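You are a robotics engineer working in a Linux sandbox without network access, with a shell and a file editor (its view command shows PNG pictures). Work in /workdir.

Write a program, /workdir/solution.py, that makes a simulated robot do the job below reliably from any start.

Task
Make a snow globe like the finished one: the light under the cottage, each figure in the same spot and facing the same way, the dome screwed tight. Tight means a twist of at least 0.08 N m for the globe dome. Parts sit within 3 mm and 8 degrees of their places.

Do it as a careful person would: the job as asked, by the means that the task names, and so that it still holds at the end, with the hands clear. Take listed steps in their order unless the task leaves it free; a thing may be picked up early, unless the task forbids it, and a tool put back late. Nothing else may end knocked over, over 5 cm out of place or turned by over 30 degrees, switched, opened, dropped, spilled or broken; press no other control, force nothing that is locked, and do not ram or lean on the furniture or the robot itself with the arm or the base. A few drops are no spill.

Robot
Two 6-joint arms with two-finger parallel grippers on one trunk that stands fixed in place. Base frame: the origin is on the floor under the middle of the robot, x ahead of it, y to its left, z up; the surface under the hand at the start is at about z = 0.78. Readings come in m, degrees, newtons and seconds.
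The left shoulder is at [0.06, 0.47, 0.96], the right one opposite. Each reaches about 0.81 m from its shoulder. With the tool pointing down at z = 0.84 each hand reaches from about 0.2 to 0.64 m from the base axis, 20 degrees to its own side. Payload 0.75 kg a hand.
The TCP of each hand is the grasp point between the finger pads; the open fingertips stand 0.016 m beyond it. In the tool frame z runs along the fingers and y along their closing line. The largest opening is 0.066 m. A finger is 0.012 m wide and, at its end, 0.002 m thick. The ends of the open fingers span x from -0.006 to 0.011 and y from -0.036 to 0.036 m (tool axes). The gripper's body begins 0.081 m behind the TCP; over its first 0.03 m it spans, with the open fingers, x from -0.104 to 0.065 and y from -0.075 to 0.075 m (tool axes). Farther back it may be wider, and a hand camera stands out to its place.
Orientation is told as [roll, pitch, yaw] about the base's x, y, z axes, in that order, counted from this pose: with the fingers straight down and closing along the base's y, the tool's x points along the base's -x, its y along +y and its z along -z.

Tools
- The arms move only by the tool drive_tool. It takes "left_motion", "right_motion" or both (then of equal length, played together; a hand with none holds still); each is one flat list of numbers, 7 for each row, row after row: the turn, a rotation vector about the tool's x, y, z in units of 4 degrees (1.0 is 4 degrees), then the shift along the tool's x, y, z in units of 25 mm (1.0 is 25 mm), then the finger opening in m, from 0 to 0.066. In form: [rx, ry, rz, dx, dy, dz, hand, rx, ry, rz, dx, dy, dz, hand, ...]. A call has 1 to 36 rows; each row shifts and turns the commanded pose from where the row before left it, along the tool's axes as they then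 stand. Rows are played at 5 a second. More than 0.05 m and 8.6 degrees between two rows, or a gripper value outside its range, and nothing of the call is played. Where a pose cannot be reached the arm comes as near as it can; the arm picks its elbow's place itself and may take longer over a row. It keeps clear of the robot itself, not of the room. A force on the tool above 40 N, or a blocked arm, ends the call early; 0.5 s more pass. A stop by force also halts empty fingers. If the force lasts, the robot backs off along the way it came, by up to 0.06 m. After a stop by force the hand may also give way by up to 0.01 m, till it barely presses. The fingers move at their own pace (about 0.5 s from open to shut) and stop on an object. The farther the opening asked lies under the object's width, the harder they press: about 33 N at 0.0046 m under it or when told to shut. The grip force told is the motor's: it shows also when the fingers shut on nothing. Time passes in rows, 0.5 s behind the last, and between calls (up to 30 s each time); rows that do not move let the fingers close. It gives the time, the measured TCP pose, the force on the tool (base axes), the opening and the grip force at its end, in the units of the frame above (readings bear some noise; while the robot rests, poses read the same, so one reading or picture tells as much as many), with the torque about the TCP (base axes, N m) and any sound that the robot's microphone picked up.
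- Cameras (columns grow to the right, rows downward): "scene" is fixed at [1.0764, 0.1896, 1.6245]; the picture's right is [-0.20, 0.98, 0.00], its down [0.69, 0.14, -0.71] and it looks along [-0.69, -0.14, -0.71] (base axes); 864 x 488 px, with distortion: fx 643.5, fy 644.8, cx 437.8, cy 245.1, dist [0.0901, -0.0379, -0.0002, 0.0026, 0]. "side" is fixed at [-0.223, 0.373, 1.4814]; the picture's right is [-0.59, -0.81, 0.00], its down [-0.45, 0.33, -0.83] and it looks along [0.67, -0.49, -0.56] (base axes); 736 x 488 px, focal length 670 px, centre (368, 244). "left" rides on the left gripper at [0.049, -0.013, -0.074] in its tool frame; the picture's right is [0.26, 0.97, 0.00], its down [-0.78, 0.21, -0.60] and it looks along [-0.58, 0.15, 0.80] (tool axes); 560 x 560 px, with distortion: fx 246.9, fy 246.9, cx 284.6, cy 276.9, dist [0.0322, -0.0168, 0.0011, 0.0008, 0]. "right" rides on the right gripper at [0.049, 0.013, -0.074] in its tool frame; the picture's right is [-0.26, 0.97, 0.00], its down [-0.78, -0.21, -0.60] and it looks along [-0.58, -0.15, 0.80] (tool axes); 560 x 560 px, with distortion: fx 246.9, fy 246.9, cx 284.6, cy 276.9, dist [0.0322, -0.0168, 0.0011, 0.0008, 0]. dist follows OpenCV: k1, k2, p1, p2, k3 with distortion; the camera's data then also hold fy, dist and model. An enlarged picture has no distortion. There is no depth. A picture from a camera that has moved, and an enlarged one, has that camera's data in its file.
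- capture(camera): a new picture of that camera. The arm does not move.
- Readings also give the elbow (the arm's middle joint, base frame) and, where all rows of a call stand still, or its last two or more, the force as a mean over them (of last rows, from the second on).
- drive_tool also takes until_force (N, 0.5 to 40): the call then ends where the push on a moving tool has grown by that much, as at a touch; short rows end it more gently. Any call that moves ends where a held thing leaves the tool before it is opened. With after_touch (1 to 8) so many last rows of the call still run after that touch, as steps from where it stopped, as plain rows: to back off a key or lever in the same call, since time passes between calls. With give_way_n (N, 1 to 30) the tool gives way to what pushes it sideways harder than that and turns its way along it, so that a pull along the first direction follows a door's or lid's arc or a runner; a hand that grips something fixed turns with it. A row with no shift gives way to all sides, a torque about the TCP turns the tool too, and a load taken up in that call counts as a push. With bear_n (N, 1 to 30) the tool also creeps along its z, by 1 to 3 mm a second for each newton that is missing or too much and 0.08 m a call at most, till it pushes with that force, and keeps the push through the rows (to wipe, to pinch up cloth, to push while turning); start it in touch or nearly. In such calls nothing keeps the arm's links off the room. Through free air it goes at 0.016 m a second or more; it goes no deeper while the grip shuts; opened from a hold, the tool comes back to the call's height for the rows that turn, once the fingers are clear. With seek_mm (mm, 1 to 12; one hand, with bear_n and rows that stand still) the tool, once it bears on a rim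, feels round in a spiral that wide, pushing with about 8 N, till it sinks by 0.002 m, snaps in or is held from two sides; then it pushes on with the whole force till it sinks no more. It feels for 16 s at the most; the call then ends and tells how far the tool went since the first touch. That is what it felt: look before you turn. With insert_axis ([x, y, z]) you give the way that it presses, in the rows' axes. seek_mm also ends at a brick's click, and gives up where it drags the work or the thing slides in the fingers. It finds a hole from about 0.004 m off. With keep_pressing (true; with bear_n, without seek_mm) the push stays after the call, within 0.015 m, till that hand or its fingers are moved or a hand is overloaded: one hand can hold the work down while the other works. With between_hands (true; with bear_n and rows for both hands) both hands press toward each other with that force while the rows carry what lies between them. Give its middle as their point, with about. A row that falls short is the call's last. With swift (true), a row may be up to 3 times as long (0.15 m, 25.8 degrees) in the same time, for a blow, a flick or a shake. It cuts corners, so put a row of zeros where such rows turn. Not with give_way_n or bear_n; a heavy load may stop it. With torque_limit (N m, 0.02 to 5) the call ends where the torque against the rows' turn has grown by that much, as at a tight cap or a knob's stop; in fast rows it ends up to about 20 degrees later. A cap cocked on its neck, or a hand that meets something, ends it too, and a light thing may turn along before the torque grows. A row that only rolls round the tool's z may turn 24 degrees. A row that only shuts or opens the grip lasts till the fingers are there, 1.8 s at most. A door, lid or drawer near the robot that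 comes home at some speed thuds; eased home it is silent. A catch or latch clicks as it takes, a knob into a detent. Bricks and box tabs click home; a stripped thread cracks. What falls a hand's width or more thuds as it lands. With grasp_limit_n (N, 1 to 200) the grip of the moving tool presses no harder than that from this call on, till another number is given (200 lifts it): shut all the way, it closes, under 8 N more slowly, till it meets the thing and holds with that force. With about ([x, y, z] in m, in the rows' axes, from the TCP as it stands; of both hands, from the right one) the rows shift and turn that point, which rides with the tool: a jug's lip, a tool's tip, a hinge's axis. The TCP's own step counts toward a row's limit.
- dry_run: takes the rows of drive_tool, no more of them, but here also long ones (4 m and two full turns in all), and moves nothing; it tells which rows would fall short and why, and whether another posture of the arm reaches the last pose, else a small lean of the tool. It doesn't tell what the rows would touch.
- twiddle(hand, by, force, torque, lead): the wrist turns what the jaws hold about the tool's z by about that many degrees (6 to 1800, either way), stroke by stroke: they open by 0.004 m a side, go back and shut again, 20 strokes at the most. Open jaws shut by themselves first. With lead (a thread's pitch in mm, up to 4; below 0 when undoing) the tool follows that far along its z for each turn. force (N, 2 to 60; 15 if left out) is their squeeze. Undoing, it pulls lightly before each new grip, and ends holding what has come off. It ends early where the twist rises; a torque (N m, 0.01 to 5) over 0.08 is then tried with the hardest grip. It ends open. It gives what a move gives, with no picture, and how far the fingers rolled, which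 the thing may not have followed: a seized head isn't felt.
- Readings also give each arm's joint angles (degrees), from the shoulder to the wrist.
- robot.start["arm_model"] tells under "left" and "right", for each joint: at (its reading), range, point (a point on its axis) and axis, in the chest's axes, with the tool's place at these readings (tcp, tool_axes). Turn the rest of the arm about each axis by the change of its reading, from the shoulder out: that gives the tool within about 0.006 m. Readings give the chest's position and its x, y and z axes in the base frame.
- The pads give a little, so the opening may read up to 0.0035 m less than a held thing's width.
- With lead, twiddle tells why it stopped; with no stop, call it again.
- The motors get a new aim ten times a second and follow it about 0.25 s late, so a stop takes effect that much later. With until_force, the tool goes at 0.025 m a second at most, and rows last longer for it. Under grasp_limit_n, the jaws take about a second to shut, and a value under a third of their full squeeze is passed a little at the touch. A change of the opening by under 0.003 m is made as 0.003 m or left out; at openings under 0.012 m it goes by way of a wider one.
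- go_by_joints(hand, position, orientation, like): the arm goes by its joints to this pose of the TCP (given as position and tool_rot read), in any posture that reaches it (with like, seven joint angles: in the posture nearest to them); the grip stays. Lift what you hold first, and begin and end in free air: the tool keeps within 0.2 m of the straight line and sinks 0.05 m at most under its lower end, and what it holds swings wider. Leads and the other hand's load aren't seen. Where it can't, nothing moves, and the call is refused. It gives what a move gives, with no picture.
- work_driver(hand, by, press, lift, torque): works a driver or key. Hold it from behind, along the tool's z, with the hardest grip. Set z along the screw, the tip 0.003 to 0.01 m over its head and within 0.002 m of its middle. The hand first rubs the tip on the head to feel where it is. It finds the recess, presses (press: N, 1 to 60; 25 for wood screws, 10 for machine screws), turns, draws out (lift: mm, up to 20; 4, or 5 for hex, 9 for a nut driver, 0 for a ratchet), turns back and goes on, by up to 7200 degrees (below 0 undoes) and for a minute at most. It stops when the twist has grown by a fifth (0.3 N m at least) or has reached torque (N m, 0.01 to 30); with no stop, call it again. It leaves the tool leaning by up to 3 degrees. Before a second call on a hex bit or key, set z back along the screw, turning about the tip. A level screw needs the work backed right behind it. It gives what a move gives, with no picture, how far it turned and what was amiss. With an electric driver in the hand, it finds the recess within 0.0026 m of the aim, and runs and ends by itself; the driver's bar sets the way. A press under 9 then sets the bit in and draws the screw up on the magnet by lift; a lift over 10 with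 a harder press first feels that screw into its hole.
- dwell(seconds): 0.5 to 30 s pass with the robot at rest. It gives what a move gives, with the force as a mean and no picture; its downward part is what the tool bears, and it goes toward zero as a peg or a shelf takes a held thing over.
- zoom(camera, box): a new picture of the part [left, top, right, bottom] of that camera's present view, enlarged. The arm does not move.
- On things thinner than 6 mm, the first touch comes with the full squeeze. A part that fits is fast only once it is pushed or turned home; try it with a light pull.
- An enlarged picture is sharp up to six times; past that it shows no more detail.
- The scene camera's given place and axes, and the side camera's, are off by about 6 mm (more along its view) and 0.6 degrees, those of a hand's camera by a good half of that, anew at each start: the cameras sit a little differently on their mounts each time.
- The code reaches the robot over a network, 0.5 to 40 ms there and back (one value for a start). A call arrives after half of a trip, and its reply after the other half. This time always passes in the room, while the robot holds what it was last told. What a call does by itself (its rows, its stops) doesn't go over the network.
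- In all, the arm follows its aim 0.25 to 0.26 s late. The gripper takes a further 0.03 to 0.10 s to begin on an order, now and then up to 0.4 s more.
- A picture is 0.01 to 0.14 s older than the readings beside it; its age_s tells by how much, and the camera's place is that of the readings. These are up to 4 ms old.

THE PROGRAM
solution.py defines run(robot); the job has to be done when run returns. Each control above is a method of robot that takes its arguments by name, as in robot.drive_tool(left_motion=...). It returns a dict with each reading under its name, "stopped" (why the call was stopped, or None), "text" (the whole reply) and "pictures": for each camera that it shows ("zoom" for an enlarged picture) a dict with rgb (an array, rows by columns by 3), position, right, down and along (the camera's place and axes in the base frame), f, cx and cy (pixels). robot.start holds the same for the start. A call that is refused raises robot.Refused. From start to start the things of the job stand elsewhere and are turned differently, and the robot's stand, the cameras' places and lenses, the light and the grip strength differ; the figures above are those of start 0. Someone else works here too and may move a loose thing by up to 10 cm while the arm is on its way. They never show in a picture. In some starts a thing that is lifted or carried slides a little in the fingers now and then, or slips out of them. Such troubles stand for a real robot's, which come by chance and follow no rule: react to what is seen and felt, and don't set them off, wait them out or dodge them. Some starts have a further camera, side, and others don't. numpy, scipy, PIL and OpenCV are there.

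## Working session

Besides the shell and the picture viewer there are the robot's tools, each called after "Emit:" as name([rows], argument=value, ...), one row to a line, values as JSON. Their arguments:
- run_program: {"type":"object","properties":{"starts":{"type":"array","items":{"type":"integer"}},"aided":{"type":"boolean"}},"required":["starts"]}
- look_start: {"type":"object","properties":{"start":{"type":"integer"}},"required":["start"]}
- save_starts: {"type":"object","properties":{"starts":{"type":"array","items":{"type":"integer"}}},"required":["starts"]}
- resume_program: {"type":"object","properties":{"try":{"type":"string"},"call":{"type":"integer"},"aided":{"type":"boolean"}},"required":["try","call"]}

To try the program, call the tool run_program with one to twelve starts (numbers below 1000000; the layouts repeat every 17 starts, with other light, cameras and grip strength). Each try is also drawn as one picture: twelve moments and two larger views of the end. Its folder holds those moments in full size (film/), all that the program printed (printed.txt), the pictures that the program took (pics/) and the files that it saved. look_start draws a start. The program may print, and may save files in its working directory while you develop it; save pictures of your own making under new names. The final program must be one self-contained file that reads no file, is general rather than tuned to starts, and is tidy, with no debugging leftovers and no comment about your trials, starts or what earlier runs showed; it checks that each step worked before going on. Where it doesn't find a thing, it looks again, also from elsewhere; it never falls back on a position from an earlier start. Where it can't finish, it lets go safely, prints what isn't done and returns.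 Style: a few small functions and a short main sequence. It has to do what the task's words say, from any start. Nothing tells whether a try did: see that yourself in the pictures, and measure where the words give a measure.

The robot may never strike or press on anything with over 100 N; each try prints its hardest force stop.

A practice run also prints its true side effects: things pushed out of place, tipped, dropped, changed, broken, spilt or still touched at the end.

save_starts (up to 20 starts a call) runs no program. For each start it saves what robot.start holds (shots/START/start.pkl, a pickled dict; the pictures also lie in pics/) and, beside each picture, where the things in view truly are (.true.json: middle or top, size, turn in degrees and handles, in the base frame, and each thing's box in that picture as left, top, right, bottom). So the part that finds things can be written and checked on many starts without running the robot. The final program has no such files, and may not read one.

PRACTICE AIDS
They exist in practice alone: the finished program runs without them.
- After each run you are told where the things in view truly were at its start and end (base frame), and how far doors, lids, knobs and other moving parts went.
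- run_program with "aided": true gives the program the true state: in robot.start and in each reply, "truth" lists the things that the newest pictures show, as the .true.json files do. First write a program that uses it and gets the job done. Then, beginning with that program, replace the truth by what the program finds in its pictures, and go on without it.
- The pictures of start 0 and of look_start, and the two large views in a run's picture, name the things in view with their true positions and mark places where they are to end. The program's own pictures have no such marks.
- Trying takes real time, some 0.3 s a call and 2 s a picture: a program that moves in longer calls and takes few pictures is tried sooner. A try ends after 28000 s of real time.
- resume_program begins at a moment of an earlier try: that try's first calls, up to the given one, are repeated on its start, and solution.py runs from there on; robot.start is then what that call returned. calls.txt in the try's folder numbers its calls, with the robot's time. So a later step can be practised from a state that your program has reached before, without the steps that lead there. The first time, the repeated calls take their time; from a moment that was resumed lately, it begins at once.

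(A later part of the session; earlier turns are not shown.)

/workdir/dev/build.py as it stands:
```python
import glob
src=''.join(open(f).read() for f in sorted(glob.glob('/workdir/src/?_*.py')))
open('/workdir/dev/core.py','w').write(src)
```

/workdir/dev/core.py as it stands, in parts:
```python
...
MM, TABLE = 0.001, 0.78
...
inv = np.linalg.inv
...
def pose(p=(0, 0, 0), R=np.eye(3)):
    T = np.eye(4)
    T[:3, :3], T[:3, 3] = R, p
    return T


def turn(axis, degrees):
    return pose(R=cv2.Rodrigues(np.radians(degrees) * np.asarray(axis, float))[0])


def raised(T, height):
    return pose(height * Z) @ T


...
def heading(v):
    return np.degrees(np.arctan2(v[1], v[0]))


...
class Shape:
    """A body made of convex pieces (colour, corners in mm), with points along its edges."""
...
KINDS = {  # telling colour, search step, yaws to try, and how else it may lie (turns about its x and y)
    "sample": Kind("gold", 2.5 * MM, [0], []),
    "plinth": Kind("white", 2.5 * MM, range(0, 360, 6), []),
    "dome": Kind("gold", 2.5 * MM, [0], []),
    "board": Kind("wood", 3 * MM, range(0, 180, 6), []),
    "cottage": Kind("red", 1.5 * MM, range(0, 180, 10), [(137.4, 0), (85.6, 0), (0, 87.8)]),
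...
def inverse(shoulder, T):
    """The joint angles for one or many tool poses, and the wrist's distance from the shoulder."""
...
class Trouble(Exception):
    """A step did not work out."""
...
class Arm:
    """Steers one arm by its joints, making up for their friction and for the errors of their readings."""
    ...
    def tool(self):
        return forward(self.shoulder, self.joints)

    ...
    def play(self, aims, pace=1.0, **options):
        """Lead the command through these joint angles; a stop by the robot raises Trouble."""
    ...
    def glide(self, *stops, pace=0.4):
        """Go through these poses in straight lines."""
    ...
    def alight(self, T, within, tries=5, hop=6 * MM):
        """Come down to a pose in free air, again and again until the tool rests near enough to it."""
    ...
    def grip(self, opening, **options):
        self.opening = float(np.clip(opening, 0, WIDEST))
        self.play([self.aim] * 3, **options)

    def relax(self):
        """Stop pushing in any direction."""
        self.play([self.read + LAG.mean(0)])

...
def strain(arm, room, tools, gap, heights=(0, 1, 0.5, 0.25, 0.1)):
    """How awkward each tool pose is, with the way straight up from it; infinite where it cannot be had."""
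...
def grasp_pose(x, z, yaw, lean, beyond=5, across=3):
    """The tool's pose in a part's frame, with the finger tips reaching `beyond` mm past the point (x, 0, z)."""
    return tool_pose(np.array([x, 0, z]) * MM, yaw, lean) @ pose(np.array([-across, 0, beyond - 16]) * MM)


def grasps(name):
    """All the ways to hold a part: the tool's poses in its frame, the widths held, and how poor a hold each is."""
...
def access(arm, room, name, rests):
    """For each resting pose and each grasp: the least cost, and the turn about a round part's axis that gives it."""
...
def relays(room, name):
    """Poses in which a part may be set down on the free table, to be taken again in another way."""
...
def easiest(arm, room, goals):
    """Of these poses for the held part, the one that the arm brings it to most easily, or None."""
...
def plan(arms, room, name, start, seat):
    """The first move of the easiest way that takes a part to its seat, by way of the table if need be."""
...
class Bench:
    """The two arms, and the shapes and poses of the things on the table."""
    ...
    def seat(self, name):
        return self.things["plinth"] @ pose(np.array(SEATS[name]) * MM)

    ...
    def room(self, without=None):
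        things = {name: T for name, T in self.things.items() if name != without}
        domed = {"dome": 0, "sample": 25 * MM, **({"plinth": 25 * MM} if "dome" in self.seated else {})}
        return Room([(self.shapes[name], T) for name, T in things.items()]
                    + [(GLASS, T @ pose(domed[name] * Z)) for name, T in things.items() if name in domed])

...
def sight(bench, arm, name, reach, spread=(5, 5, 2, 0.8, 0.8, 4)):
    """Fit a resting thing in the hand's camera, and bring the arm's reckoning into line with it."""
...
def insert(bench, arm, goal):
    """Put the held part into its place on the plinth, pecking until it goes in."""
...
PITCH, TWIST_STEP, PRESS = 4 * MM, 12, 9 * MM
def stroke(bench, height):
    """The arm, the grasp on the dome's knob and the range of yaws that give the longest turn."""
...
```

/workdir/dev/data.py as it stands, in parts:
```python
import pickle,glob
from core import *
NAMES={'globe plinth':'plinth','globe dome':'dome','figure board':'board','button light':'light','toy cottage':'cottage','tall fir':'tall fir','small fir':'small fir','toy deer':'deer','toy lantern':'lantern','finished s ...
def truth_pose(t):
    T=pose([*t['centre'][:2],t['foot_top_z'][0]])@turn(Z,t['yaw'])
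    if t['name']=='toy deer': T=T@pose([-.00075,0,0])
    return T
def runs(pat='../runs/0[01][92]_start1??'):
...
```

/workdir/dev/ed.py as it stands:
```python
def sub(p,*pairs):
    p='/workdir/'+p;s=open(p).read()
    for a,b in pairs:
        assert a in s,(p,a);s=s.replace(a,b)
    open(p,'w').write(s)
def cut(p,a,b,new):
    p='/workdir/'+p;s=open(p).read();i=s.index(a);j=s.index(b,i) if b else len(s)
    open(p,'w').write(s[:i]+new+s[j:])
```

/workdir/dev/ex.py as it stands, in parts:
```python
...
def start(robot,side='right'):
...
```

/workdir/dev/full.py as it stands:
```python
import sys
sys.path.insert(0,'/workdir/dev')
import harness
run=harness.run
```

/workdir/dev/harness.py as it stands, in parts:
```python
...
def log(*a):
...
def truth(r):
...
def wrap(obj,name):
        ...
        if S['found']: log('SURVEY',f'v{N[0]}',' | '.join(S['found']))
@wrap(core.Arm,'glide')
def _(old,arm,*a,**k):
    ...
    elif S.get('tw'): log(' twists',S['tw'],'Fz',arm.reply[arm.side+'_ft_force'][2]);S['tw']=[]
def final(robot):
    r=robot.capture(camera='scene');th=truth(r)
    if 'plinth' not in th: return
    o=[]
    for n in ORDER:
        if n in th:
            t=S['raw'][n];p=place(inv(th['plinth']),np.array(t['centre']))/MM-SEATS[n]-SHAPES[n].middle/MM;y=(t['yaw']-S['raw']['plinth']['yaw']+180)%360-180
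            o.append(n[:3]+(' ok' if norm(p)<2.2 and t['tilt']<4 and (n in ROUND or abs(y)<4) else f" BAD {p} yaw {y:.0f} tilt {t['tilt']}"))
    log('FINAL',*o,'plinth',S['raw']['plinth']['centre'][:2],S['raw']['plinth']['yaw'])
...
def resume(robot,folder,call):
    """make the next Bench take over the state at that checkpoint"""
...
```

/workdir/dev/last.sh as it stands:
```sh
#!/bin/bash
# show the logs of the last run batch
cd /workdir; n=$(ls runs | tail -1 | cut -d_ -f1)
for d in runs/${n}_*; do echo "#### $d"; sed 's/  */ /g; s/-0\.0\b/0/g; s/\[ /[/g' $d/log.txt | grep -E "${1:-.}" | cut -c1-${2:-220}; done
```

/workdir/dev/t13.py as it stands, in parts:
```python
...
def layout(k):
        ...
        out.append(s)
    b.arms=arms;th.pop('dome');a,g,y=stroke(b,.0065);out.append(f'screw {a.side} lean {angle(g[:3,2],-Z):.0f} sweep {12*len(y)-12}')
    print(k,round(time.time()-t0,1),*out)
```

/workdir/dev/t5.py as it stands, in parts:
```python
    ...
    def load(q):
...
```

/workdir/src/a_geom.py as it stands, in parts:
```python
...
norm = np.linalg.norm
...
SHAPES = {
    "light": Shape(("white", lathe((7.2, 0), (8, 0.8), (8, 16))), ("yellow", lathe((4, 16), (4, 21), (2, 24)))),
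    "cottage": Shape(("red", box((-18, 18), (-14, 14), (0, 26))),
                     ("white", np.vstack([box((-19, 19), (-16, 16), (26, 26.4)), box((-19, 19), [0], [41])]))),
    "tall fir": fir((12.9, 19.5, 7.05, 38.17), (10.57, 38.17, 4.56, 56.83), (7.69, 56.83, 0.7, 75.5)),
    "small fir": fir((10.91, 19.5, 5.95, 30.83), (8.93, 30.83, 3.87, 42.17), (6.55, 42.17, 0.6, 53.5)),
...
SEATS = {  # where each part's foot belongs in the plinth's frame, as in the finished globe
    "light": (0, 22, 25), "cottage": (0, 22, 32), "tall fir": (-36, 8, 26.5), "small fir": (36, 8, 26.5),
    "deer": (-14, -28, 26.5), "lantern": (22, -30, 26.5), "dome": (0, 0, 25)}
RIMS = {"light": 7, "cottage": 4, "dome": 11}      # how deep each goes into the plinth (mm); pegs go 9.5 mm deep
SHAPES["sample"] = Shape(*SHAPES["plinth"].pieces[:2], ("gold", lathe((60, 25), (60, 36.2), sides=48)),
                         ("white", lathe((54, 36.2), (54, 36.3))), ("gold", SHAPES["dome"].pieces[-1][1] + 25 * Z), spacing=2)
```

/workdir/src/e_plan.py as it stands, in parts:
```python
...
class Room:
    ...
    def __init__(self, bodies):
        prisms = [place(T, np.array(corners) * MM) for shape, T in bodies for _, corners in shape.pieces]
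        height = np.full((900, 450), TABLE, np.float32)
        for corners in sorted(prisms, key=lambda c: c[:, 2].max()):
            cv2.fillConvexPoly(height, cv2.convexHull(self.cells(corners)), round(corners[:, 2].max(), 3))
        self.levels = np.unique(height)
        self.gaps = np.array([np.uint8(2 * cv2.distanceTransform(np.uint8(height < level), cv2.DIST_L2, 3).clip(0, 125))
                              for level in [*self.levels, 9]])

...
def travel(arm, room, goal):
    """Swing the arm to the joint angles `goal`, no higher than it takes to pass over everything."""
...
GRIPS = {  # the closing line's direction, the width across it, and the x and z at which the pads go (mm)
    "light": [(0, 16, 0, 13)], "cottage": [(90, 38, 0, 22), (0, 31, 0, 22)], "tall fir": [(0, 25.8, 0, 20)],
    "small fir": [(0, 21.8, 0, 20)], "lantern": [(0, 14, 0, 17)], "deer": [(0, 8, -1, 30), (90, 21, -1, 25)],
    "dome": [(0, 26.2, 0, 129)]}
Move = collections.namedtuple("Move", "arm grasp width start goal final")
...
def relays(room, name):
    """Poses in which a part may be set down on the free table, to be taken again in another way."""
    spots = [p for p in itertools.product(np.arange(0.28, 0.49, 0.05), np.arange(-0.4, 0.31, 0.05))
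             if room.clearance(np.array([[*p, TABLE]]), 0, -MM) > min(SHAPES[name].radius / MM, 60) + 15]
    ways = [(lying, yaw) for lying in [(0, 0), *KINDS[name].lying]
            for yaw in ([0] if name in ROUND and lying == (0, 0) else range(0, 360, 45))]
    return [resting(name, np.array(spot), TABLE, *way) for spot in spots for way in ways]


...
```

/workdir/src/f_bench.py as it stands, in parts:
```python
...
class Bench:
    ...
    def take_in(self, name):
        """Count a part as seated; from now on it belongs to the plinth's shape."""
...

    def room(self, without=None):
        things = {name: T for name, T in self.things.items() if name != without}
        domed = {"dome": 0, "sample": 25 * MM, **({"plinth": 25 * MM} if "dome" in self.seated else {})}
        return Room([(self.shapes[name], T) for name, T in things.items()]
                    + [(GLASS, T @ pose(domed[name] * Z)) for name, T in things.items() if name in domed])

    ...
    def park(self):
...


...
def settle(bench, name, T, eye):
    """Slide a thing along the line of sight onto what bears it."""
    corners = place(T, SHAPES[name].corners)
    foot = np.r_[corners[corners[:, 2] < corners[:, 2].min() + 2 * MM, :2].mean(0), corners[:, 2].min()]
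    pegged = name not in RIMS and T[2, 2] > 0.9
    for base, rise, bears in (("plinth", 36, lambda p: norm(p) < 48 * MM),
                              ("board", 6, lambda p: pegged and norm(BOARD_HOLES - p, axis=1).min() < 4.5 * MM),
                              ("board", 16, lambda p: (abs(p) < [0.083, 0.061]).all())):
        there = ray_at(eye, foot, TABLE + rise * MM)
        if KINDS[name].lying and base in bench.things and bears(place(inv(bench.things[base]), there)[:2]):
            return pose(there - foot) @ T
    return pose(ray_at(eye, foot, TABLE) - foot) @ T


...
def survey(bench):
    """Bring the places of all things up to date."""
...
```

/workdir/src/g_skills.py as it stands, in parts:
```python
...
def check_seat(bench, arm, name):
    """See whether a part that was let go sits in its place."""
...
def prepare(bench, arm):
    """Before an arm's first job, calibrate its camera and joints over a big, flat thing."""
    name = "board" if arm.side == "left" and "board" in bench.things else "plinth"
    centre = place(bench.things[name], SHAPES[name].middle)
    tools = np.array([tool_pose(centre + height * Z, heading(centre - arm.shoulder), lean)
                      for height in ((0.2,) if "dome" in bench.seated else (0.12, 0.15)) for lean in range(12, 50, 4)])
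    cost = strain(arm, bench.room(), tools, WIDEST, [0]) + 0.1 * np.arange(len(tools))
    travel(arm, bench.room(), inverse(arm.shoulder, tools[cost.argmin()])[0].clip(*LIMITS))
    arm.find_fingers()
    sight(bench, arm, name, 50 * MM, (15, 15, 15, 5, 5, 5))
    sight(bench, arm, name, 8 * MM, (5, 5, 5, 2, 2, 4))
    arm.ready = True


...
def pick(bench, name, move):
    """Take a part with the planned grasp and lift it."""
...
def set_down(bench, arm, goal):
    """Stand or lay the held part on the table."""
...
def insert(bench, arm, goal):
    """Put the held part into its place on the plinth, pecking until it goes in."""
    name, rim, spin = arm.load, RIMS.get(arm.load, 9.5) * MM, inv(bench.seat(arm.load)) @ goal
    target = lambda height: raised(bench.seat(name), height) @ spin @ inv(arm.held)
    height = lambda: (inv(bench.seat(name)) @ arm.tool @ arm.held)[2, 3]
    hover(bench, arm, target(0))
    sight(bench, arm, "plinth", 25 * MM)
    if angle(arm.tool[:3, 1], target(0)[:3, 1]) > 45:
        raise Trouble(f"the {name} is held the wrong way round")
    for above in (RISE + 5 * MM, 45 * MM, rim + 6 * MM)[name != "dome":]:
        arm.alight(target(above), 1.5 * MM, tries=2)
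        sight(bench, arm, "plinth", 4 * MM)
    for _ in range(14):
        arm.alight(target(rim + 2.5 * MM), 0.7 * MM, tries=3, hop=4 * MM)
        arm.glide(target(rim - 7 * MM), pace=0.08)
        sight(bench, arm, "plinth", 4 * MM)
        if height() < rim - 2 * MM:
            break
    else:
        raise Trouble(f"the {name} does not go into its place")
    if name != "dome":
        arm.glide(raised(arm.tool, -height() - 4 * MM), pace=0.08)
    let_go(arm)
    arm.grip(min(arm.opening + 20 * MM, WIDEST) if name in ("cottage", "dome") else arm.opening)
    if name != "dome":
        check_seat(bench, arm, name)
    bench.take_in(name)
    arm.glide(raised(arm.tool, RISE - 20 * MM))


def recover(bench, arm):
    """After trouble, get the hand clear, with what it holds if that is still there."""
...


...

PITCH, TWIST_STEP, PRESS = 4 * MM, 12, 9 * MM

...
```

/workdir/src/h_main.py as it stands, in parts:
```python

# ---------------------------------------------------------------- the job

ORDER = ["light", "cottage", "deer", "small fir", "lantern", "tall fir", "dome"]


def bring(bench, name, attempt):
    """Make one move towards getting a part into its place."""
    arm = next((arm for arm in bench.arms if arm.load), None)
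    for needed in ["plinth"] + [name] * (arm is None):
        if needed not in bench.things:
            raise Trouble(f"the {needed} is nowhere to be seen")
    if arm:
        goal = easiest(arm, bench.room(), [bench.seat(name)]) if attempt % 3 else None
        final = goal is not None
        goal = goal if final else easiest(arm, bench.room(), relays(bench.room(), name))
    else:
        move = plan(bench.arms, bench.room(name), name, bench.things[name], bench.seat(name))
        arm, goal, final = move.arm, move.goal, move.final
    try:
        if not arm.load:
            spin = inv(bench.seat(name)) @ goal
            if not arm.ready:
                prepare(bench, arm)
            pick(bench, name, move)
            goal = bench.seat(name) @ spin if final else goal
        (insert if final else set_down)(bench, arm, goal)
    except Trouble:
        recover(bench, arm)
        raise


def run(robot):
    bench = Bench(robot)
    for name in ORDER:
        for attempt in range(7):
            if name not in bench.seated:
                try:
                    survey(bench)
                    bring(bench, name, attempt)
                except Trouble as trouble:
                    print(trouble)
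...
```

View /workdir/dev/m1.png

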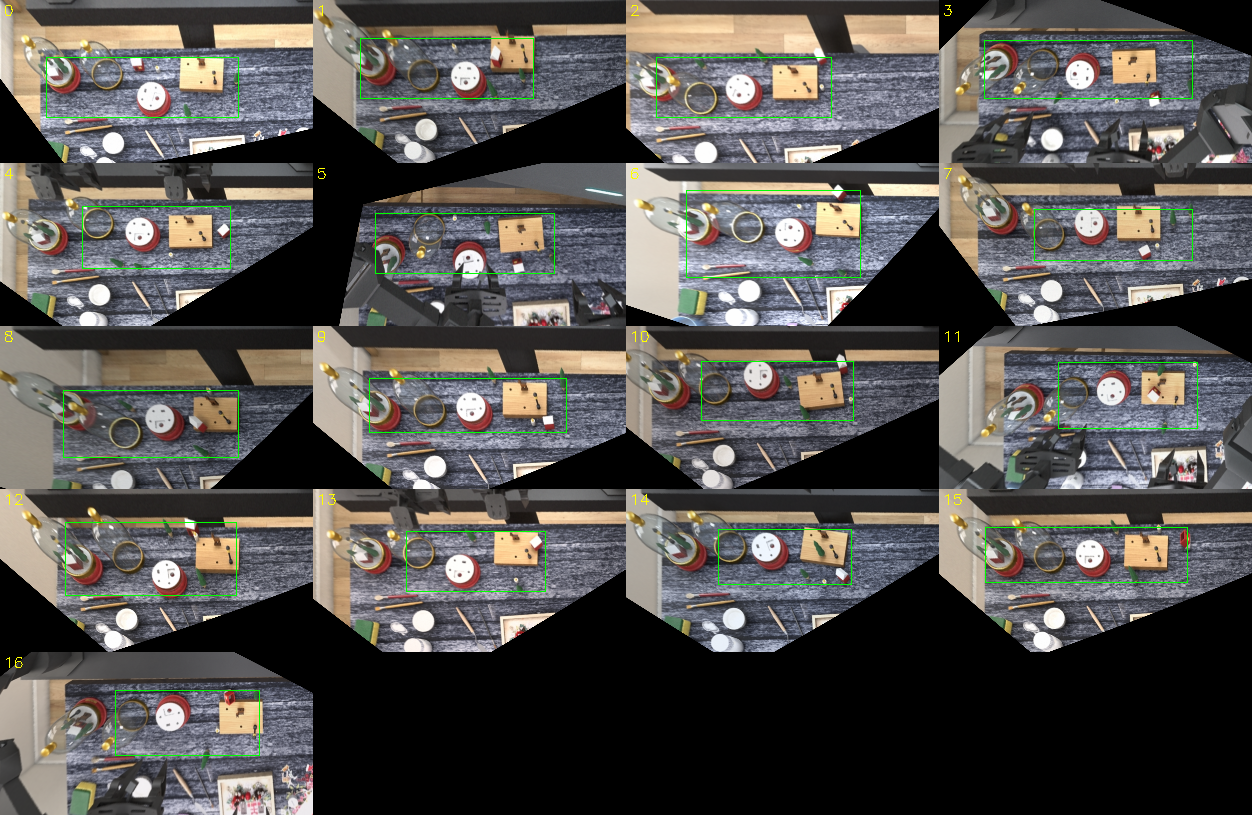

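```bash
cd /workdir/dev; cat > /tmp/e.py <<'EOF'
from ed import *
sub('src/e_plan.py',
("""        height = np.full((900, 450), TABLE, np.float32)
""","""        self.low, self.high = np.vstack(prisms).min(0), np.vstack(prisms).max(0)
        height = np.full((900, 450), TABLE, np.float32)
"""),
("""    \"\"\"Poses in which a part may be set down on the free table, to be taken again in another way.\"\"\"
    spots = [p for p in itertools.product(np.arange(0.28, 0.49, 0.05), np.arange(-0.4, 0.31, 0.05))
""","""    \"\"\"Poses in which a part may be set down among the other things, to be taken again in another way.\"\"\"
    xs, ys = np.arange(room.low[0] + 0.02, room.high[0] - 0.03, 0.04), np.arange(room.low[1] + 0.1, room.high[1] + 0.1, 0.04)
    spots = [p for p in itertools.product(xs, ys)
"""))
EOF
PYTHONPATH=. python3 /tmp/e.py; python3 build.py; cd ..; cat > solution.py <<'EOF'
import sys
sys.path.insert(0,'/workdir/dev')
import harness
from harness import *
def main(robot):
    b=Bench(robot)
    arm,grasp,yaws=stroke(b,.0065)
    b.seated.remove('dome');b.shapes['plinth']=Shape(*b.shapes['plinth'].pieces[:-49],spacing=1.5)
    b.things['dome']=raised(b.seat('dome'),.0065)
    target=lambda yaw,above=0: pose(b.things['dome'][:3,3]+above*Z)@turn(Z,heading(b.things['plinth'][:,0])+yaw)@grasp
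    arm.opening=.05;travel(arm,b.room(),inverse(arm.shoulder,target(yaws[0],.02))[0]);sight(b,arm,'dome',.025)
    def tell(tag):
        r=arm.reply;truth(r);d,p=S['raw']['dome'],S['raw']['plinth']
        log(tag,'tw',round(float(-arm.tool[:3,2]@r['right_torque'])*100),'F',np.array(r['right_ft_force']),'lag',arm.aim-arm.read,'off',(arm.tool-target(0))[:3,3]/MM,'dome',d['yaw'],'pl',p['yaw'],p['tilt'],p['centre'],arm.gap)
    for press in (.016,.016):
        arm.alight(target(yaws[0]),.0012,tries=3);sight(b,arm,'dome',.005);arm.alight(target(yaws[0]),.0012,tries=2)
        log('height',(inv(b.seat('dome'))@b.things['dome'])[2,3]/MM)
        arm.grip(0,grasp_limit_n=30);tell('shut');log('CALL',S['calls'])
        arm.glide(raised(arm.tool,-press),pace=.2);tell('press')
        y0=S['raw']['plinth']['yaw']
        for k in range(25):
            a=arm.aim.copy();a[5]+=12
            a[:5]+=(inverse(arm.shoulder,raised(arm.tool,-PITCH/30))[0]-arm.joints)[:5]
            arm.play([a,a])
            if k%3==0 or k>17 or abs(S['raw']['plinth']['yaw']-y0)>4: tell(k)
            if abs(S['raw']['plinth']['yaw']-y0)>30: break
        arm.relax();arm.grip(.05);tell('open')
        arm.glide(*[target(yaw,.002) for yaw in yaws[k+1::-1]],pace=1)
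    sight(b,arm,'dome',.008);log('height',(inv(b.seat('dome'))@b.things['dome'])[2,3]/MM)
def run(robot):
    resume(robot,'027_start103',371);harness.run(robot,main)
EOF
```

```text
(no output)
```

Emit:
resume_program(try="027_start103", call=371, aided=true)

```text
start 103: the program ran to its end; ended at 841 s after 77 calls; force stops 0; side effects: none; picture: runs/028_start103/film.png
truly, at the start (base frame, m): globe plinth middle [0.428, -0.128, 0.798], turned -92.0 degrees; button light middle [0.292, -0.185, 0.792], turned 123.0 degrees; toy cottage middle [0.356, -0.009, 0.816], turned 164.0 degrees; tall fir middle [0.482, -0.025, 0.818], turned -92.0 degrees; small fir middle [0.419, 0.087, 0.807], turned -104.0 degrees; toy deer middle [0.282, 0.046, 0.81], turned -91.0 degrees; toy lantern middle [0.353, 0.1, 0.819], turned -91.0 degrees; globe dome middle [0.396, -0.314, 0.85], turned -113.0 degrees; figure board middle [0.317, 0.045, 0.788], turned -91.0 degrees; clear wrapper middle [0.587, -0.028, 0.785], its own corners [[0.553, -0.024, 0.78], [0.561, -0.049, 0.78], [0.62, -0.025, 0.78], [0.615, -0.011, 0.781]], 72% lying open; paste spatula middle [0.676, -0.106, 0.787], turned -147.0 degrees; fine paintbrush middle [0.65, -0.05, 0.783], turned 23.0 degrees; small sorting dish middle [0.625, -0.29, 0.793], turned -90.0 degrees; soft dusting brush middle [0.524, -0.41, 0.785], turned -87.0 degrees; finished snow globe middle [0.367, -0.495, 0.863], turned -106.0 degrees; flat paintbrush middle [0.559, -0.4, 0.785], turned -82.0 degrees
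truly, at the end (base frame, m): globe plinth middle [0.43, -0.124, 0.798], turned -109.0 degrees; button light middle [0.452, -0.131, 0.817], turned -154.0 degrees; toy cottage middle [0.451, -0.131, 0.832], turned -109.0 degrees; tall fir middle [0.449, -0.093, 0.844], turned 106.0 degrees; small fir middle [0.426, -0.161, 0.833], turned -49.0 degrees; toy deer middle [0.408, -0.103, 0.83], turned -109.0 degrees; toy lantern middle [0.395, -0.135, 0.839], turned -116.0 degrees; globe dome middle [0.43, -0.124, 0.876], turned 161.0 degrees; clear wrapper middle [0.587, -0.028, 0.785], its own corners [[0.553, -0.024, 0.78], [0.561, -0.049, 0.78], [0.62, -0.025, 0.78], [0.615, -0.011, 0.781]], 72% lying open; paste spatula middle [0.676, -0.106, 0.787], turned -147.0 degrees; figure board middle [0.316, 0.045, 0.788], turned -92.0 degrees; fine paintbrush middle [0.65, -0.05, 0.783], turned 23.0 degrees; small sorting dish middle [0.625, -0.29, 0.793], turned -90.0 degrees; flat paintbrush middle [0.559, -0.4, 0.785], turned -82.0 degrees; soft dusting brush middle [0.524, -0.41, 0.785], turned -87.0 degrees; snow paint jar lid middle [0.73, -0.3, 0.838], turned -130.0 degrees
```

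```bash
cd /workdir; dev/last.sh . 170; cd dev; timeout 500 python3 t13.py $(seq 0 16)
```

```text
#### runs/028_start103
 740 height 7.001293494390715
 741 gap 24.5 F 23.6 miss [0.3 0.2 0.2] trim [1.6 2.0 1.9]
 741 shut tw 1 F [3.2 2.3 2.7] lag [0.1 0.8 -0.3 -0.4 -0.4 0.2] off [-0.5 0.5 0] dome -2.0 pl -92.0 0 [0.429, -0.125, 0.798] 0.0245
 741 CALL 380
 743 press tw 0 F [11.3 7.1 22.4] lag [0.1 2.3 0.1 -0.3 -0.6 0.3] off [-0.1 1.4 -0.6] dome -2.0 pl -92.0 0 [0.429, -0.125, 0.798] 0.0245
 744 0 tw 7 F [-3.0 -3.1 14.7] lag [0.1 2.4 0.1 -0.3 -0.6 0.6] off [-0.1 1.3 -0.7] dome -14.0 pl -92.0 0 [0.429, -0.125, 0.798] 0.0245
 747 3 tw 7 F [7.2 5.3 21.1] lag [0.2 2.4 0 -0.3 -0.5 0.7] off [0.0 0.9 -1.3] dome -49.0 pl -92.0 0 [0.429, -0.125, 0.798] 0.0245
 751 6 tw 7 F [-4.7 -4.4 14.5] lag [0.2 2.4 -0.1 -0.3 -0.6 0.9] off [-0.2 0.8 -1.7] dome -85.0 pl -92.0 0 [0.429, -0.125, 0.798] 0.0245
 754 9 tw 6 F [-3.3 -2.0 15.1] lag [0.2 2.4 -0.1 -0.5 -0.6 0.8] off [-0.8 1.0 -2.1] dome -121.0 pl -92.0 0 [0.429, -0.125, 0.798] 0.0245
 758 12 tw 6 F [-12.3 -10.7 11.9] lag [0.1 2.4 -0.2 -0.5 -0.6 0.9] off [-1.3 1.3 -2.8] dome -157.0 pl -92.0 0 [0.429, -0.125, 0.798] 0.0245
 761 15 tw 6 F [1.6 1.5 20.4] lag [0.0 2.3 0.0 -0.4 -0.7 0.5] off [-1.3 2.0 -3.1] dome 166.0 pl -93.0 0 [0.429, -0.125, 0.798] 0.0245
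 765 18 tw 4 F [6.5 5.7 20.4] lag [0.1 2.5 -0.2 -0.5 -0.3 0.3] off [-1.1 2.4 -3.5] dome 130.0 pl -93.0 0 [0.429, -0.125, 0.798] 0.0245
 766 19 tw 7 F [1.0 2.2 18.1] lag [0.1 2.5 -0.2 -0.6 -0.3 0.5] off [-1.1 2.5 -3.6] dome 118.0 pl -93.0 0 [0.429, -0.125, 0.798] 0.0245
 767 20 tw 6 F [-9.0 -7.9 10.7] lag [0.1 2.5 -0.2 -0.5 -0.3 0.6] off [-1.0 2.5 -3.7] dome 106.0 pl -93.0 0 [0.429, -0.125, 0.798] 0.0245
 768 21 tw 8 F [2.3 1.5 17.3] lag [0.1 2.4 -0.1 -0.6 -0.3 0.7] off [-0.9 2.6 -3.9] dome 94.0 pl -93.0 0 [0.429, -0.125, 0.798] 0.0245
 769 22 tw 6 F [8.1 7.2 20.6] lag [0.1 2.4 -0.1 -0.6 -0.3 0.9] off [-0.7 2.6 -4.1] dome 82.0 pl -93.0 0 [0.429, -0.125, 0.798] 0.0245
 771 23 tw 8 F [-4.9 -3.6 13.1] lag [0.1 2.5 -0.2 -0.6 -0.1 0.6] off [-0.9 2.8 -4.1] dome 70.0 pl -93.0 0 [0.429, -0.125, 0.798] 0.0245
 772 24 tw 4 F [-12.4 -10.5 10.1] lag [0.1 2.4 -0.2 -0.6 -0.2 0.6] off [-0.7 2.8 -4.3] dome 58.0 pl -93.0 0 [0.429, -0.125, 0.798] 0.0245
 774 open tw 1 F [10.5 10.1 3.7] lag [0.0 -0.5 -0.4 -0.6 0 0.0] off [-2.4 3.4 -5.7] dome 58.0 pl -93.0 0 [0.429, -0.125, 0.798] 0.0504
 794 height 2.9098004113460307
 796 gap 24.5 F 24.0 miss [0 1.2 1.4] trim [2.3 0.8 0.4]
 796 shut tw -1 F [1.2 0.8 5.5] lag [0.0 0.9 -0.2 -0.5 -0.3 0.1] off [-0.7 1.4 0] dome 58.0 pl -93.0 0 [0.429, -0.125, 0.798] 0.0245
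 796 CALL 416
 797 press tw -4 F [4.8 5.6 22.6] lag [-0.2 2.5 0.1 -0.3 -0.6 -0.1] off [-0.3 1.6 -0.6] dome 58.0 pl -93.0 0 [0.429, -0.125, 0.798] 0.0245
 798 0 tw 13 F [5.5 6.3 24.6] lag [-0.1 2.6 -0.2 -0.4 -0.4 0.7] off [-0.2 1.6 -0.8] dome 47.0 pl -93.0 0 [0.429, -0.125, 0.798] 0.0245
 802 3 tw 10 F [-4.6 -3.2 17.0] lag [-0.1 2.5 0.0 -0.4 -0.6 0.5] off [-0.3 1.6 -1.1] dome 10.0 pl -93.0 0 [0.429, -0.125, 0.798] 0.0245
 805 6 tw 9 F [5.2 6.6 22.6] lag [0 2.6 0 -0.7 -0.5 0.8] off [-0.2 1.5 -1.7] dome -25.0 pl -93.0 0 [0.429, -0.125, 0.798] 0.0245
 808 9 tw 8 F [-1.0 -0.9 19.5] lag [0 2.6 -0.2 -0.7 -0.5 0.7] off [-0.5 1.4 -2.4] dome -62.0 pl -93.0 0 [0.429, -0.124, 0.798] 0.0245
 812 12 tw 10 F [-12.9 -9.2 13.3] lag [-0.1 2.6 -0.1 -0.6 -0.5 0.5] off [-0.4 1.8 -2.6] dome -98.0 pl -93.0 0 [0.429, -0.124, 0.798] 0.0245
 815 15 tw 9 F [4.6 5.8 22.1] lag [0 2.6 -0.1 -0.8 -0.4 0.8] off [-0.5 1.9 -3.4] dome -134.0 pl -93.0 0 [0.429, -0.124, 0.798] 0.0245
 819 18 tw 21 F [-14.8 -11.5 11.5] lag [-0.1 2.5 -0.1 -0.7 -0.4 1.3] off [-0.4 2.2 -3.7] dome -169.0 pl -93.0 0 [0.429, -0.124, 0.798] 0.0245
 820 19 tw 22 F [-7.0 -5.7 16.2] lag [-0.1 2.5 -0.1 -0.7 -0.4 1.1] off [-0.4 2.3 -3.9] dome 179.0 pl -93.0 0 [0.429, -0.124, 0.798] 0.0245
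 821 20 tw 42 F [0.6 0.8 18.7] lag [-0.1 2.5 -0.2 -0.7 -0.3 2.0] off [-0.4 2.0 -5.0] dome 177.0 pl -93.0 0 [0.429, -0.124, 0.798] 0.0248
 822 21 tw 35 F [3.0 2.2 19.2] lag [-0.1 2.4 -0.3 -0.7 -0.1 1.6] off [-0.4 2.1 -6.5] dome 177.0 pl -93.0 0 [0.429, -0.124, 0.798] 0.0248
 823 22 tw 56 F [10.5 6.7 22.7] lag [-0.1 2.4 -0.5 -0.6 0.1 2.3] off [-0.4 2.3 -7.6] dome 177.0 pl -94.0 0 [0.429, -0.124, 0.798] 0.0245
 825 23 tw 49 F [-1.0 -1.9 13.2] lag [-0.1 2.4 -0.5 -0.5 0.2 1.9] off [-0.1 2.2 -8.1] dome 168.0 pl -102.0 0 [0.43, -0.124, 0.798] 0.0245
 826 24 tw 52 F [-4.9 -5.1 12.3] lag [0 2.3 -0.4 -0.6 0 2.6] off [0.3 1.4 -8.6] dome 161.0 pl -109.0 0 [0.43, -0.124, 0.798] 0.0248
 829 open tw -2 F [4.9 4.6 2.8] lag [0.0 -0.5 -0.2 -0.1 0.1 -0.1] off [0.4 1.5 -8.7] dome 161.0 pl -109.0 0 [0.43, -0.124, 0.798] 0.05
 841 height 0.9284370983810852
 841 FINAL lig ok cot ok dee ok sma ok lan ok tal ok dom ok plinth [0.43, -0.124] -109.0
 841 END
0 1.6 light:R10  cottage:R-0  deer:R20  small fir:L20 R10  lantern:R30  tall fir:R30  dome:R10  screw R lean 0 sweep 300
1 1.8 light:R10  cottage:R10  deer:R10  small fir:L10 R10  lantern:R20  tall fir:R10  dome:R10  screw R lean 0 sweep 300
2 2.0 light:L20 R10  cottage:R10  deer:R10  small fir:R10  lantern:R20  tall fir:R-0  dome:R10  screw R lean 0 sweep 300
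3 2.9 light:R10  cottage:L10 R30  deer:R10  small fir:R20  lantern:R20  tall fir:L10 R30  dome:R10  screw R lean 0 sweep 300
4 0.8 light:R10  cottage:R40  deer:R10  small fir:R10  lantern:R20  tall fir:R20  dome:R10  screw R lean 0 sweep 300
5 3.0 light:R20  cottage:L-20 R-0  deer:R20 R10  small fir:L30  lantern:L60  tall fir:R20  dome:R10  screw R lean 0 sweep 300
6 1.7 light:R10  cottage:R10  deer:L40  small fir:L20  lantern:L40  tall fir:L30  dome:R10  screw R lean 0 sweep 300
7 1.7 light:L30  cottage:R30  deer:R10  small fir:L10 R50  lantern:R40  tall fir:L40  dome:R10  screw R lean 0 sweep 300
8 2.4 light:R20  cottage:R40* R10  deer:L40  small fir:R20  lantern:L40  tall fir:L40  dome:R20  screw R lean 12 sweep 132
9 3.7 light:L10 R10  cottage:L50*  deer:L30  small fir:R10  lantern:R50  tall fir:L30  dome:R10  screw R lean 0 sweep 300
10 0.9 light:L40  cottage:R20  deer:R10  small fir:R10  lantern:R20  tall fir:R30  dome:R10  screw R lean 0 sweep 300
11 1.4 light:L10  cottage:L10*  deer:L10  small fir:L20  lantern:L10  tall fir:L20  dome:R10  screw R lean 0 sweep 300
12 2.2 light:R10  cottage:R10  deer:L10 R10  small fir:R20  lantern:R40  tall fir:R30  dome:R20  screw R lean 0 sweep 300
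13 2.0 light:R30  cottage:R40  deer:R10  small fir:L20 R10  lantern:R40  tall fir:R-0  dome:R10  screw R lean 0 sweep 300
14 1.4 light:L30  cottage:L10 L30  deer:R10  small fir:R10  lantern:R-20  tall fir:R20  dome:R10  screw R lean 0 sweep 300
15 1.6 light:R-10  cottage:L-7>44 R56>-30  deer:R10  small fir:R10  lantern:R30  tall fir:R20  dome:R10  screw R lean 0 sweep 300
16 2.8 light:L10  cottage:FAIL deer:L20  small fir:L10  lantern:L10  tall fir:L20  dome:R10  screw R lean 0 sweep 300
```

```bash
cd /workdir/dev; cat > /tmp/e.py <<'EOF'
from ed import *
cut('src/g_skills.py','PITCH, TWIST_STEP, PRESS',None,'''TWIST_STEP, PRESS = 12, 16 * MM      # degrees between two readings of the twist; how far below the dome the hand aims


def stroke(bench):
    """The arm, the grasp on the dome's knob and the range of yaws that give the longest turn."""
    room, foot, options = bench.room("dome"), bench.things["dome"][:3, 3], []
    for arm, lean in itertools.product(bench.arms, (0, 6, 12, 18, 24, 30)):
        grasp = grasp_pose(0, 127, 0, lean, across=0)
        yaws = heading(foot - arm.shoulder) + np.arange(150, -151, -TWIST_STEP)
        tools = np.array([pose(foot) @ turn(Z, yaw) @ grasp for yaw in yaws])
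        yaws = yaws[np.isfinite(strain(arm, room, tools, 42 * MM, (0, 0.2)))]
        yaws = max(np.split(yaws, np.flatnonzero(np.diff(yaws) < -1.5 * TWIST_STEP) + 1), key=len)
        options.append((min(len(yaws), 12) - lean / 4 + len(yaws) / 100, arm, grasp, yaws))
    return max(options, key=first)[1:]


def twist(arm, poses, twists):
    """Turn the dome through the poses, pressing on it so that the plinth stays put.
    Ends early, with True, where the twist has risen well beyond the thread's friction."""
    arm.grip(0, grasp_limit_n=30)
    if abs(arm.gap - 25 * MM) > 4 * MM:
        raise Trouble("the fingers did not close on the dome's knob")
    arm.glide(raised(arm.tool, -PRESS), pace=0.2)
    for step in np.diff(inverse(arm.shoulder, poses)[0], axis=0):
        arm.play([arm.aim + step] * 2)
        twists.append(-arm.tool[:3, 2] @ arm.reply[arm.side + "_torque"] / -arm.tool[2, 2])
        rise = np.array(twists[-4:]) - np.median([0.07] * 9 + twists)
        if rise[-1] > 0.24 or (len(rise) == 4 and rise.min() > 0.1):
            return True
    return False


def screw(bench):
    """Turn the dome in strokes until it is tight, and see that it has gone all the way down."""
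    arm, grasp, yaws = stroke(bench)
    if len(yaws) < 4:
        raise Trouble("neither hand can turn the dome")
    if not arm.ready:
        prepare(bench, arm)
    target = lambda yaw, above=0: pose(bench.things["dome"][:3, 3] + above * Z) @ turn(Z, yaw) @ grasp
    twists, tight = [], False
    try:
        arm.opening = 50 * MM
        travel(arm, bench.room(), inverse(arm.shoulder, target(yaws[0], 20 * MM))[0])
        sight(bench, arm, "dome", 25 * MM)
        while not tight and len(twists) * TWIST_STEP < 900:
            arm.alight(target(yaws[0]), 1.2 * MM, tries=3)
            sight(bench, arm, "dome", 5 * MM)
            arm.alight(target(yaws[0]), 1.2 * MM, tries=2)
            tight = twist(arm, np.array([target(yaw, PITCH * (yaw - yaws[0]) / 360) for yaw in yaws]), twists)
            arm.relax()
            arm.grip(50 * MM)
            here = heading((arm.tool @ inv(grasp) @ turn(Z, -yaws.mean()))[:, 0]) + yaws.mean()
            arm.glide(*[target(yaw, 2 * MM) for yaw in yaws[::-1] if yaw > here - TWIST_STEP], pace=1)
            sight(bench, arm, "dome", 12 * MM)
    finally:
        recover(bench, arm)
    if not tight or (bench.things["dome"] - bench.seat("dome"))[2, 3] > 2.5 * MM:
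        raise Trouble("the dome is not screwed down tight")
    bench.seated.append("dome")
''')
sub('src/g_skills.py',
('''    if name != "dome":
        check_seat(bench, arm, name)
    bench.take_in(name)
''','''    if name == "dome":
        bench.things[name] = raised(bench.seat(name), THREAD)
    else:
        check_seat(bench, arm, name)
        bench.take_in(name)
'''),
('''for height in ((0.2,) if "dome" in bench.seated else (0.12, 0.15)) for''','for height in (0.12, 0.15, 0.2) for'))
sub('src/a_geom.py',('''SHAPES["sample"] =''','''THREAD, PITCH = 6.5 * MM, 4 * MM                   # how high above its seat the loose dome rests, and its way in one turn
SHAPES["sample"] ='''))
sub('src/f_bench.py',
('''        domed = {"dome": 0, "sample": 25 * MM, **({"plinth": 25 * MM} if "dome" in self.seated else {})}
''','''        domed = {"dome": 0, "sample": 25 * MM}
'''),
('''    for base, rise, bears in (("plinth", 36, lambda p: norm(p) < 48 * MM),
''','''    for base, rise, bears in (("plinth", 31.5 if name == "dome" else 36, lambda p: norm(p) < 48 * MM),
'''),
('''        if KINDS[name].lying and base in''','''        if name in SEATS and base in'''))
open('/workdir/src/h_main.py','w').write('''

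# ---------------------------------------------------------------- the job

ORDER = ["light", "cottage", "deer", "small fir", "lantern", "tall fir", "dome"]


def bring(bench, name):
    """Pick a part up and take it to its place, or one step nearer to it."""
    move = plan(bench.arms, bench.room(name), name, bench.things[name], bench.seat(name))
    spin = inv(bench.seat(name)) @ move.goal
    try:
        if not move.arm.ready:
            prepare(bench, move.arm)
        pick(bench, name, move)
        if move.final:
            insert(bench, move.arm, bench.seat(name) @ spin)
        else:
            set_down(bench, move.arm, move.goal)
    except Trouble:
        recover(bench, move.arm)
        raise


def unload(bench, arm, retry):
    """Get rid of a part that is still held after trouble: into its place if that is to be tried again, else onto the table."""
    room = bench.room()
    seat = easiest(arm, room, [bench.seat(arm.load)]) if retry and "plinth" in bench.things else None
    spot = easiest(arm, room, relays(room, arm.load)) if seat is None else None
    try:
        if seat is not None:
            insert(bench, arm, seat)
        elif spot is not None:
            set_down(bench, arm, spot)
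    except Trouble:
        recover(bench, arm)
        raise


def advance(bench, name, attempt):
    """Look how things stand, and do what comes next for this part."""
    survey(bench)
    holder = next((arm for arm in bench.arms if arm.load), None)
    if holder:
        unload(bench, holder, attempt % 3 > 0)
    elif name not in bench.things or "plinth" not in bench.things:
        raise Trouble(f"the {name} or the plinth is nowhere to be seen")
    elif name == "dome" and norm((bench.things[name] - bench.seat(name))[:3, 3]) < 15 * MM:
        screw(bench)
    else:
        bring(bench, name)


def run(robot):
    bench = Bench(robot)
    for name in ORDER:
        for attempt in range(10):
            try:
                advance(bench, name, attempt)
            except Trouble as trouble:
                print("Trying again:", trouble)
            if name in bench.seated:
                break
        else:
            break
    try:
        for arm in bench.arms:
            if arm.load:
                unload(bench, arm, False)
        bench.park()
    except Trouble as trouble:
        print(trouble)
    missing = [name for name in ORDER if name not in bench.seated]
    print("Not done: " + ", ".join(missing) if missing else "The snow globe is finished.")
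''')
sub('dev/harness.py',("""@wrap(core.Arm,'glide')""","""@wrap(core,'twist')
def _(old,arm,poses,tw):
    n=len(tw);r=old(arm,poses,tw);truth(arm.reply);d,p=(S.get('raw',{}).get(n,dict(yaw=0,centre=[0,0,0],tilt=0)) for n in('dome','plinth'))
    log(' twists',*[round(t*100) for t in tw[n:]],r,'Fz',arm.reply[arm.side+'_ft_force'][2],'dome',d['centre'][2],'pl',p['yaw'],p['centre'][:2]);return r
@wrap(core,'screw')
def _(old,bench):
    try: old(bench)
    finally:
        if 'dome' in bench.things: log(' twists height',round((bench.things['dome']-bench.seat('dome'))[2,3]/MM,1))
@wrap(core.Arm,'glide')"""))
cut('dev/harness.py',"@wrap(core.Arm,'glide')","def final",'')
sub('dev/t13.py',("th.pop('dome');a,g,y=stroke(b,.0065)","th['dome']=raised(b.seat('dome'),.0065);a,g,y=stroke(b)"))
EOF
PYTHONPATH=. python3 /tmp/e.py; python3 build.py; cp full.py ../solution.py; cat > t20.py <<'EOF'
from t13 import *
arms=[types.SimpleNamespace(side=s) for s in 'LR']
st=pickle.load(open('../shots/0/start.pkl','rb'))
for a,s in zip(arms,('left','right')): a.shoulder=Arm(types.SimpleNamespace(start=st),s).shoulder
for k in (15,16):
    th=layout(k);th.setdefault('sample',pose(th['dome'][:3,3]-[0,.175,0]));th.pop('light')
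    b=Bench.__new__(Bench);b.things=th;b.shapes=SHAPES;b.seated=[]
    print(k,{n:(T[:3,3].round(3).tolist(),round(heading(T[:,0]))) for n,T in th.items()})
    room=b.room('cottage');holds,widths,poor=grasps('cottage')
    rel=relays(room,'cottage');print(len(rel))
    for a in arms:
        c,_=access(a,room,'cottage',[th['cottage'],b.seat('cottage')]+rel)
        for i,T in ((0,th['cottage']),(1,b.seat('cottage'))):
            print(a.side,i,[(int(g),round(np.degrees(np.arctan2(-(T@holds[g])[2,0],-(T@holds[g])[2,2]))),round(c[i,g],1)) for g in np.flatnonzero(np.isfinite(c[i]))])
        print('  relay grasps',np.flatnonzero(np.isfinite(c[2:]).any(0)).size)
EOF
python3 t20.py | sed 's/np.float64//g' | cut -c1-700
```

```text
15 {'plinth': ([0.383, -0.142, 0.78], -91), 'cottage': ([0.313, 0.243, 0.799], 1), 'tall fir': ([0.463, 0.027, 0.78], -100), 'small fir': ([0.27, -0.05, 0.78], 103), 'deer': ([0.319, 0.071, 0.786], -92), 'lantern': ([0.391, 0.123, 0.786], -92), 'dome': ([0.368, -0.324, 0.78], 132), 'board': ([0.354, 0.069, 0.78], -92), 'sample': ([0.38, -0.497, 0.78], -87)}
256
L 0 [(3, -33, (2.9)), (5, -23, (2.0)), (7, -13, (1.2)), (9, -3, (0.7)), (11, 7, (0.5)), (135, -7, (0.8)), (137, 3, (0.5))]
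L 1 [(190, 50, (3.2)), (191, 50, (3.2)), (192, 60, (4.5)), (193, 60, (4.5)), (194, 70, (6.1)), (195, 70, (6.3)), (244, -40, (8.2)), (245, -40, (10.1))]
  relay grasps 182
R 0 []
R 1 [(28, -40, (7.1)), (30, -30, (2.7)), (31, -30, (2.7)), (32, -20, (1.6)), (33, -20, (1.6)), (34, -10, (0.9)), (35, -10, (0.9)), (36, 0, (0.5)), (37, 0, (0.5)), (38, 10, (0.4)), (39, 10, (0.4)), (40, 20, (0.5)), (41, 20, (0.5)), (42, 30, (1.0)), (43, 30, (1.0)), (44, 40, (1.6)), (45, 40, (1.6)), (46, 50, (2.5)), (47, 50, (2.5)), (48, 60, (4.5)), (49, 60, (4.8)), (96, -60, (12.5)), (97, -60, (12.5)), (98, -50, (8.8)), (99, -50, (7.8)), (100, -40, (3.6)), (101, -40, (3.6)), (102, -30, (2.5)), (103, -30, (2.5)), (104, -20, (1.6)), (105, -20, (1.6)), (106, -10, (0.9)), (107, -10, (0.9)), (108, 0, (0.5)), (109, 0, (0.5)), (110, 10, (0.4)), (111, 10, (0.4)), (112, 20, (0.6)), (113, 20, (0.6)), (
  relay grasps 182
16 {'plinth': ([0.337, -0.065, 0.78], 102), 'cottage': ([0.278, 0.141, 0.799], -171), 'tall fir': ([0.5, 0.067, 0.78], -114), 'small fir': ([0.263, 0.264, 0.78], 59), 'deer': ([0.325, 0.203, 0.786], -90), 'lantern': ([0.394, 0.258, 0.786], -90), 'dome': ([0.351, -0.227, 0.78], -96), 'board': ([0.36, 0.203, 0.78], -90), 'sample': ([0.351, -0.402, 0.78], 0)}
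832
L 0 []
L 1 [(24, -60, (8.3)), (25, -60, (8.3)), (26, -50, (5.8)), (27, -50, (5.8)), (28, -40, (4.2)), (29, -40, (4.2)), (30, -30, (3.7)), (31, -30, (4.0)), (114, 30, (2.7)), (115, 30, (3.3)), (116, 40, (2.1)), (117, 40, (2.1)), (118, 50, (3.2)), (119, 50, (3.2)), (120, 60, (5.0)), (121, 60, (5.0)), (170, -50, (6.8)), (171, -50, (6.8)), (172, -40, (4.2)), (173, -40, (4.2)), (174, -30, (2.7)), (175, -30, (2.7)), (176, -20, (2.1)), (177, -20, (2.1)), (178, -10, (1.8)), (179, -10, (1.8)), (254, 10, (0.6)), (255, 10, (0.7)), (256, 20, (0.6)), (257, 20, (0.6)), (258, 30, (1.0)), (259, 30, (1.0)), (260, 40, (2.1)), (261, 40, (2.1)), (262, 50, (4.3)), (263, 50, (4.2))]
  relay grasps 182
R 0 []
R 1 [(24, -60, (6.7)), (25, -60, (6.7)), (26, -50, (5.0)), (27, -50, (5.0)), (28, -40, (3.7)), (29, -40, (3.7)), (30, -30, (2.5)), (31, -30, (2.5)), (32, -20, (1.6)), (33, -20, (1.6)), (34, -10, (0.9)), (35, -10, (0.9)), (36, 0, (0.6)), (37, 0, (0.6)), (38, 10, (0.5)), (39, 10, (0.5)), (40, 20, (0.7)), (41, 20, (0.7)), (42, 30, (1.1)), (43, 30, (1.1)), (44, 40, (3.2)), (45, 40, (4.0)), (100, -40, (5.7)), (101, -40, (7.3)), (102, -30, (2.7)), (103, -30, (2.7)), (104, -20, (1.7)), (105, -20, (1.7)), (106, -10, (1.0)), (107, -10, (1.0)), (108, 0, (0.6)), (109, 0, (0.6)), (110, 10, (0.4)), (111, 10, (0.4)), (112, 20, (0.6)), (113, 20, (0.6)), (114, 30, (1.0)), (115, 30, (1.0)), (116, 40, (1.6)),
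  relay grasps 182
```

```bash
cd /workdir/dev; cat > /tmp/e.py <<'EOF'
from ed import *
sub('src/e_plan.py',('''    "light": [(0, 16, 0, 13)], "cottage": [(90, 38, 0, 22), (0, 31, 0, 22)], "tall fir": [(0, 25.8, 0, 20)],
    "small fir": [(0, 21.8, 0, 20)], "lantern": [(0, 14, 0, 17)], "deer": [(0, 8, -1, 30), (90, 21, -1, 25)],
    "dome": [(0, 26.2, 0, 129)]}''','''    "light": [(0, 16, 0, 13)], "cottage": [(90, 38, 0, 22), (0, 31, 0, 22), (90, 36, 0, 11)],
    "tall fir": [(0, 25.8, 0, 20)], "small fir": [(0, 21.8, 0, 20)], "lantern": [(0, 14, 0, 17)],
    "deer": [(0, 8, -1, 30), (90, 21, -1, 25)], "dome": [(0, 26.2, 0, 129)]}'''))
EOF
PYTHONPATH=. python3 /tmp/e.py; python3 build.py; python3 t13.py 15 16 8 11 9
```

```text
15 2.1 light:R-10  cottage:L-7>44 R56>-30  deer:R10  small fir:R10  lantern:R30  tall fir:R20  dome:R10  screw R lean 0 sweep 300
16 3.9 light:L10  cottage:FAIL deer:L20  small fir:L10  lantern:L10  tall fir:L20  dome:R10  screw R lean 0 sweep 300
8 3.0 light:R20  cottage:R40* R10  deer:L40  small fir:R20  lantern:L40  tall fir:L40  dome:R20  screw R lean 12 sweep 132
11 1.6 light:L10  cottage:L10*  deer:L10  small fir:L20  lantern:L10  tall fir:L20  dome:R10  screw R lean 0 sweep 300
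9 5.0 light:L10 R10  cottage:L50*  deer:L30  small fir:R10  lantern:R50  tall fir:L30  dome:R10  screw R lean 0 sweep 300
```

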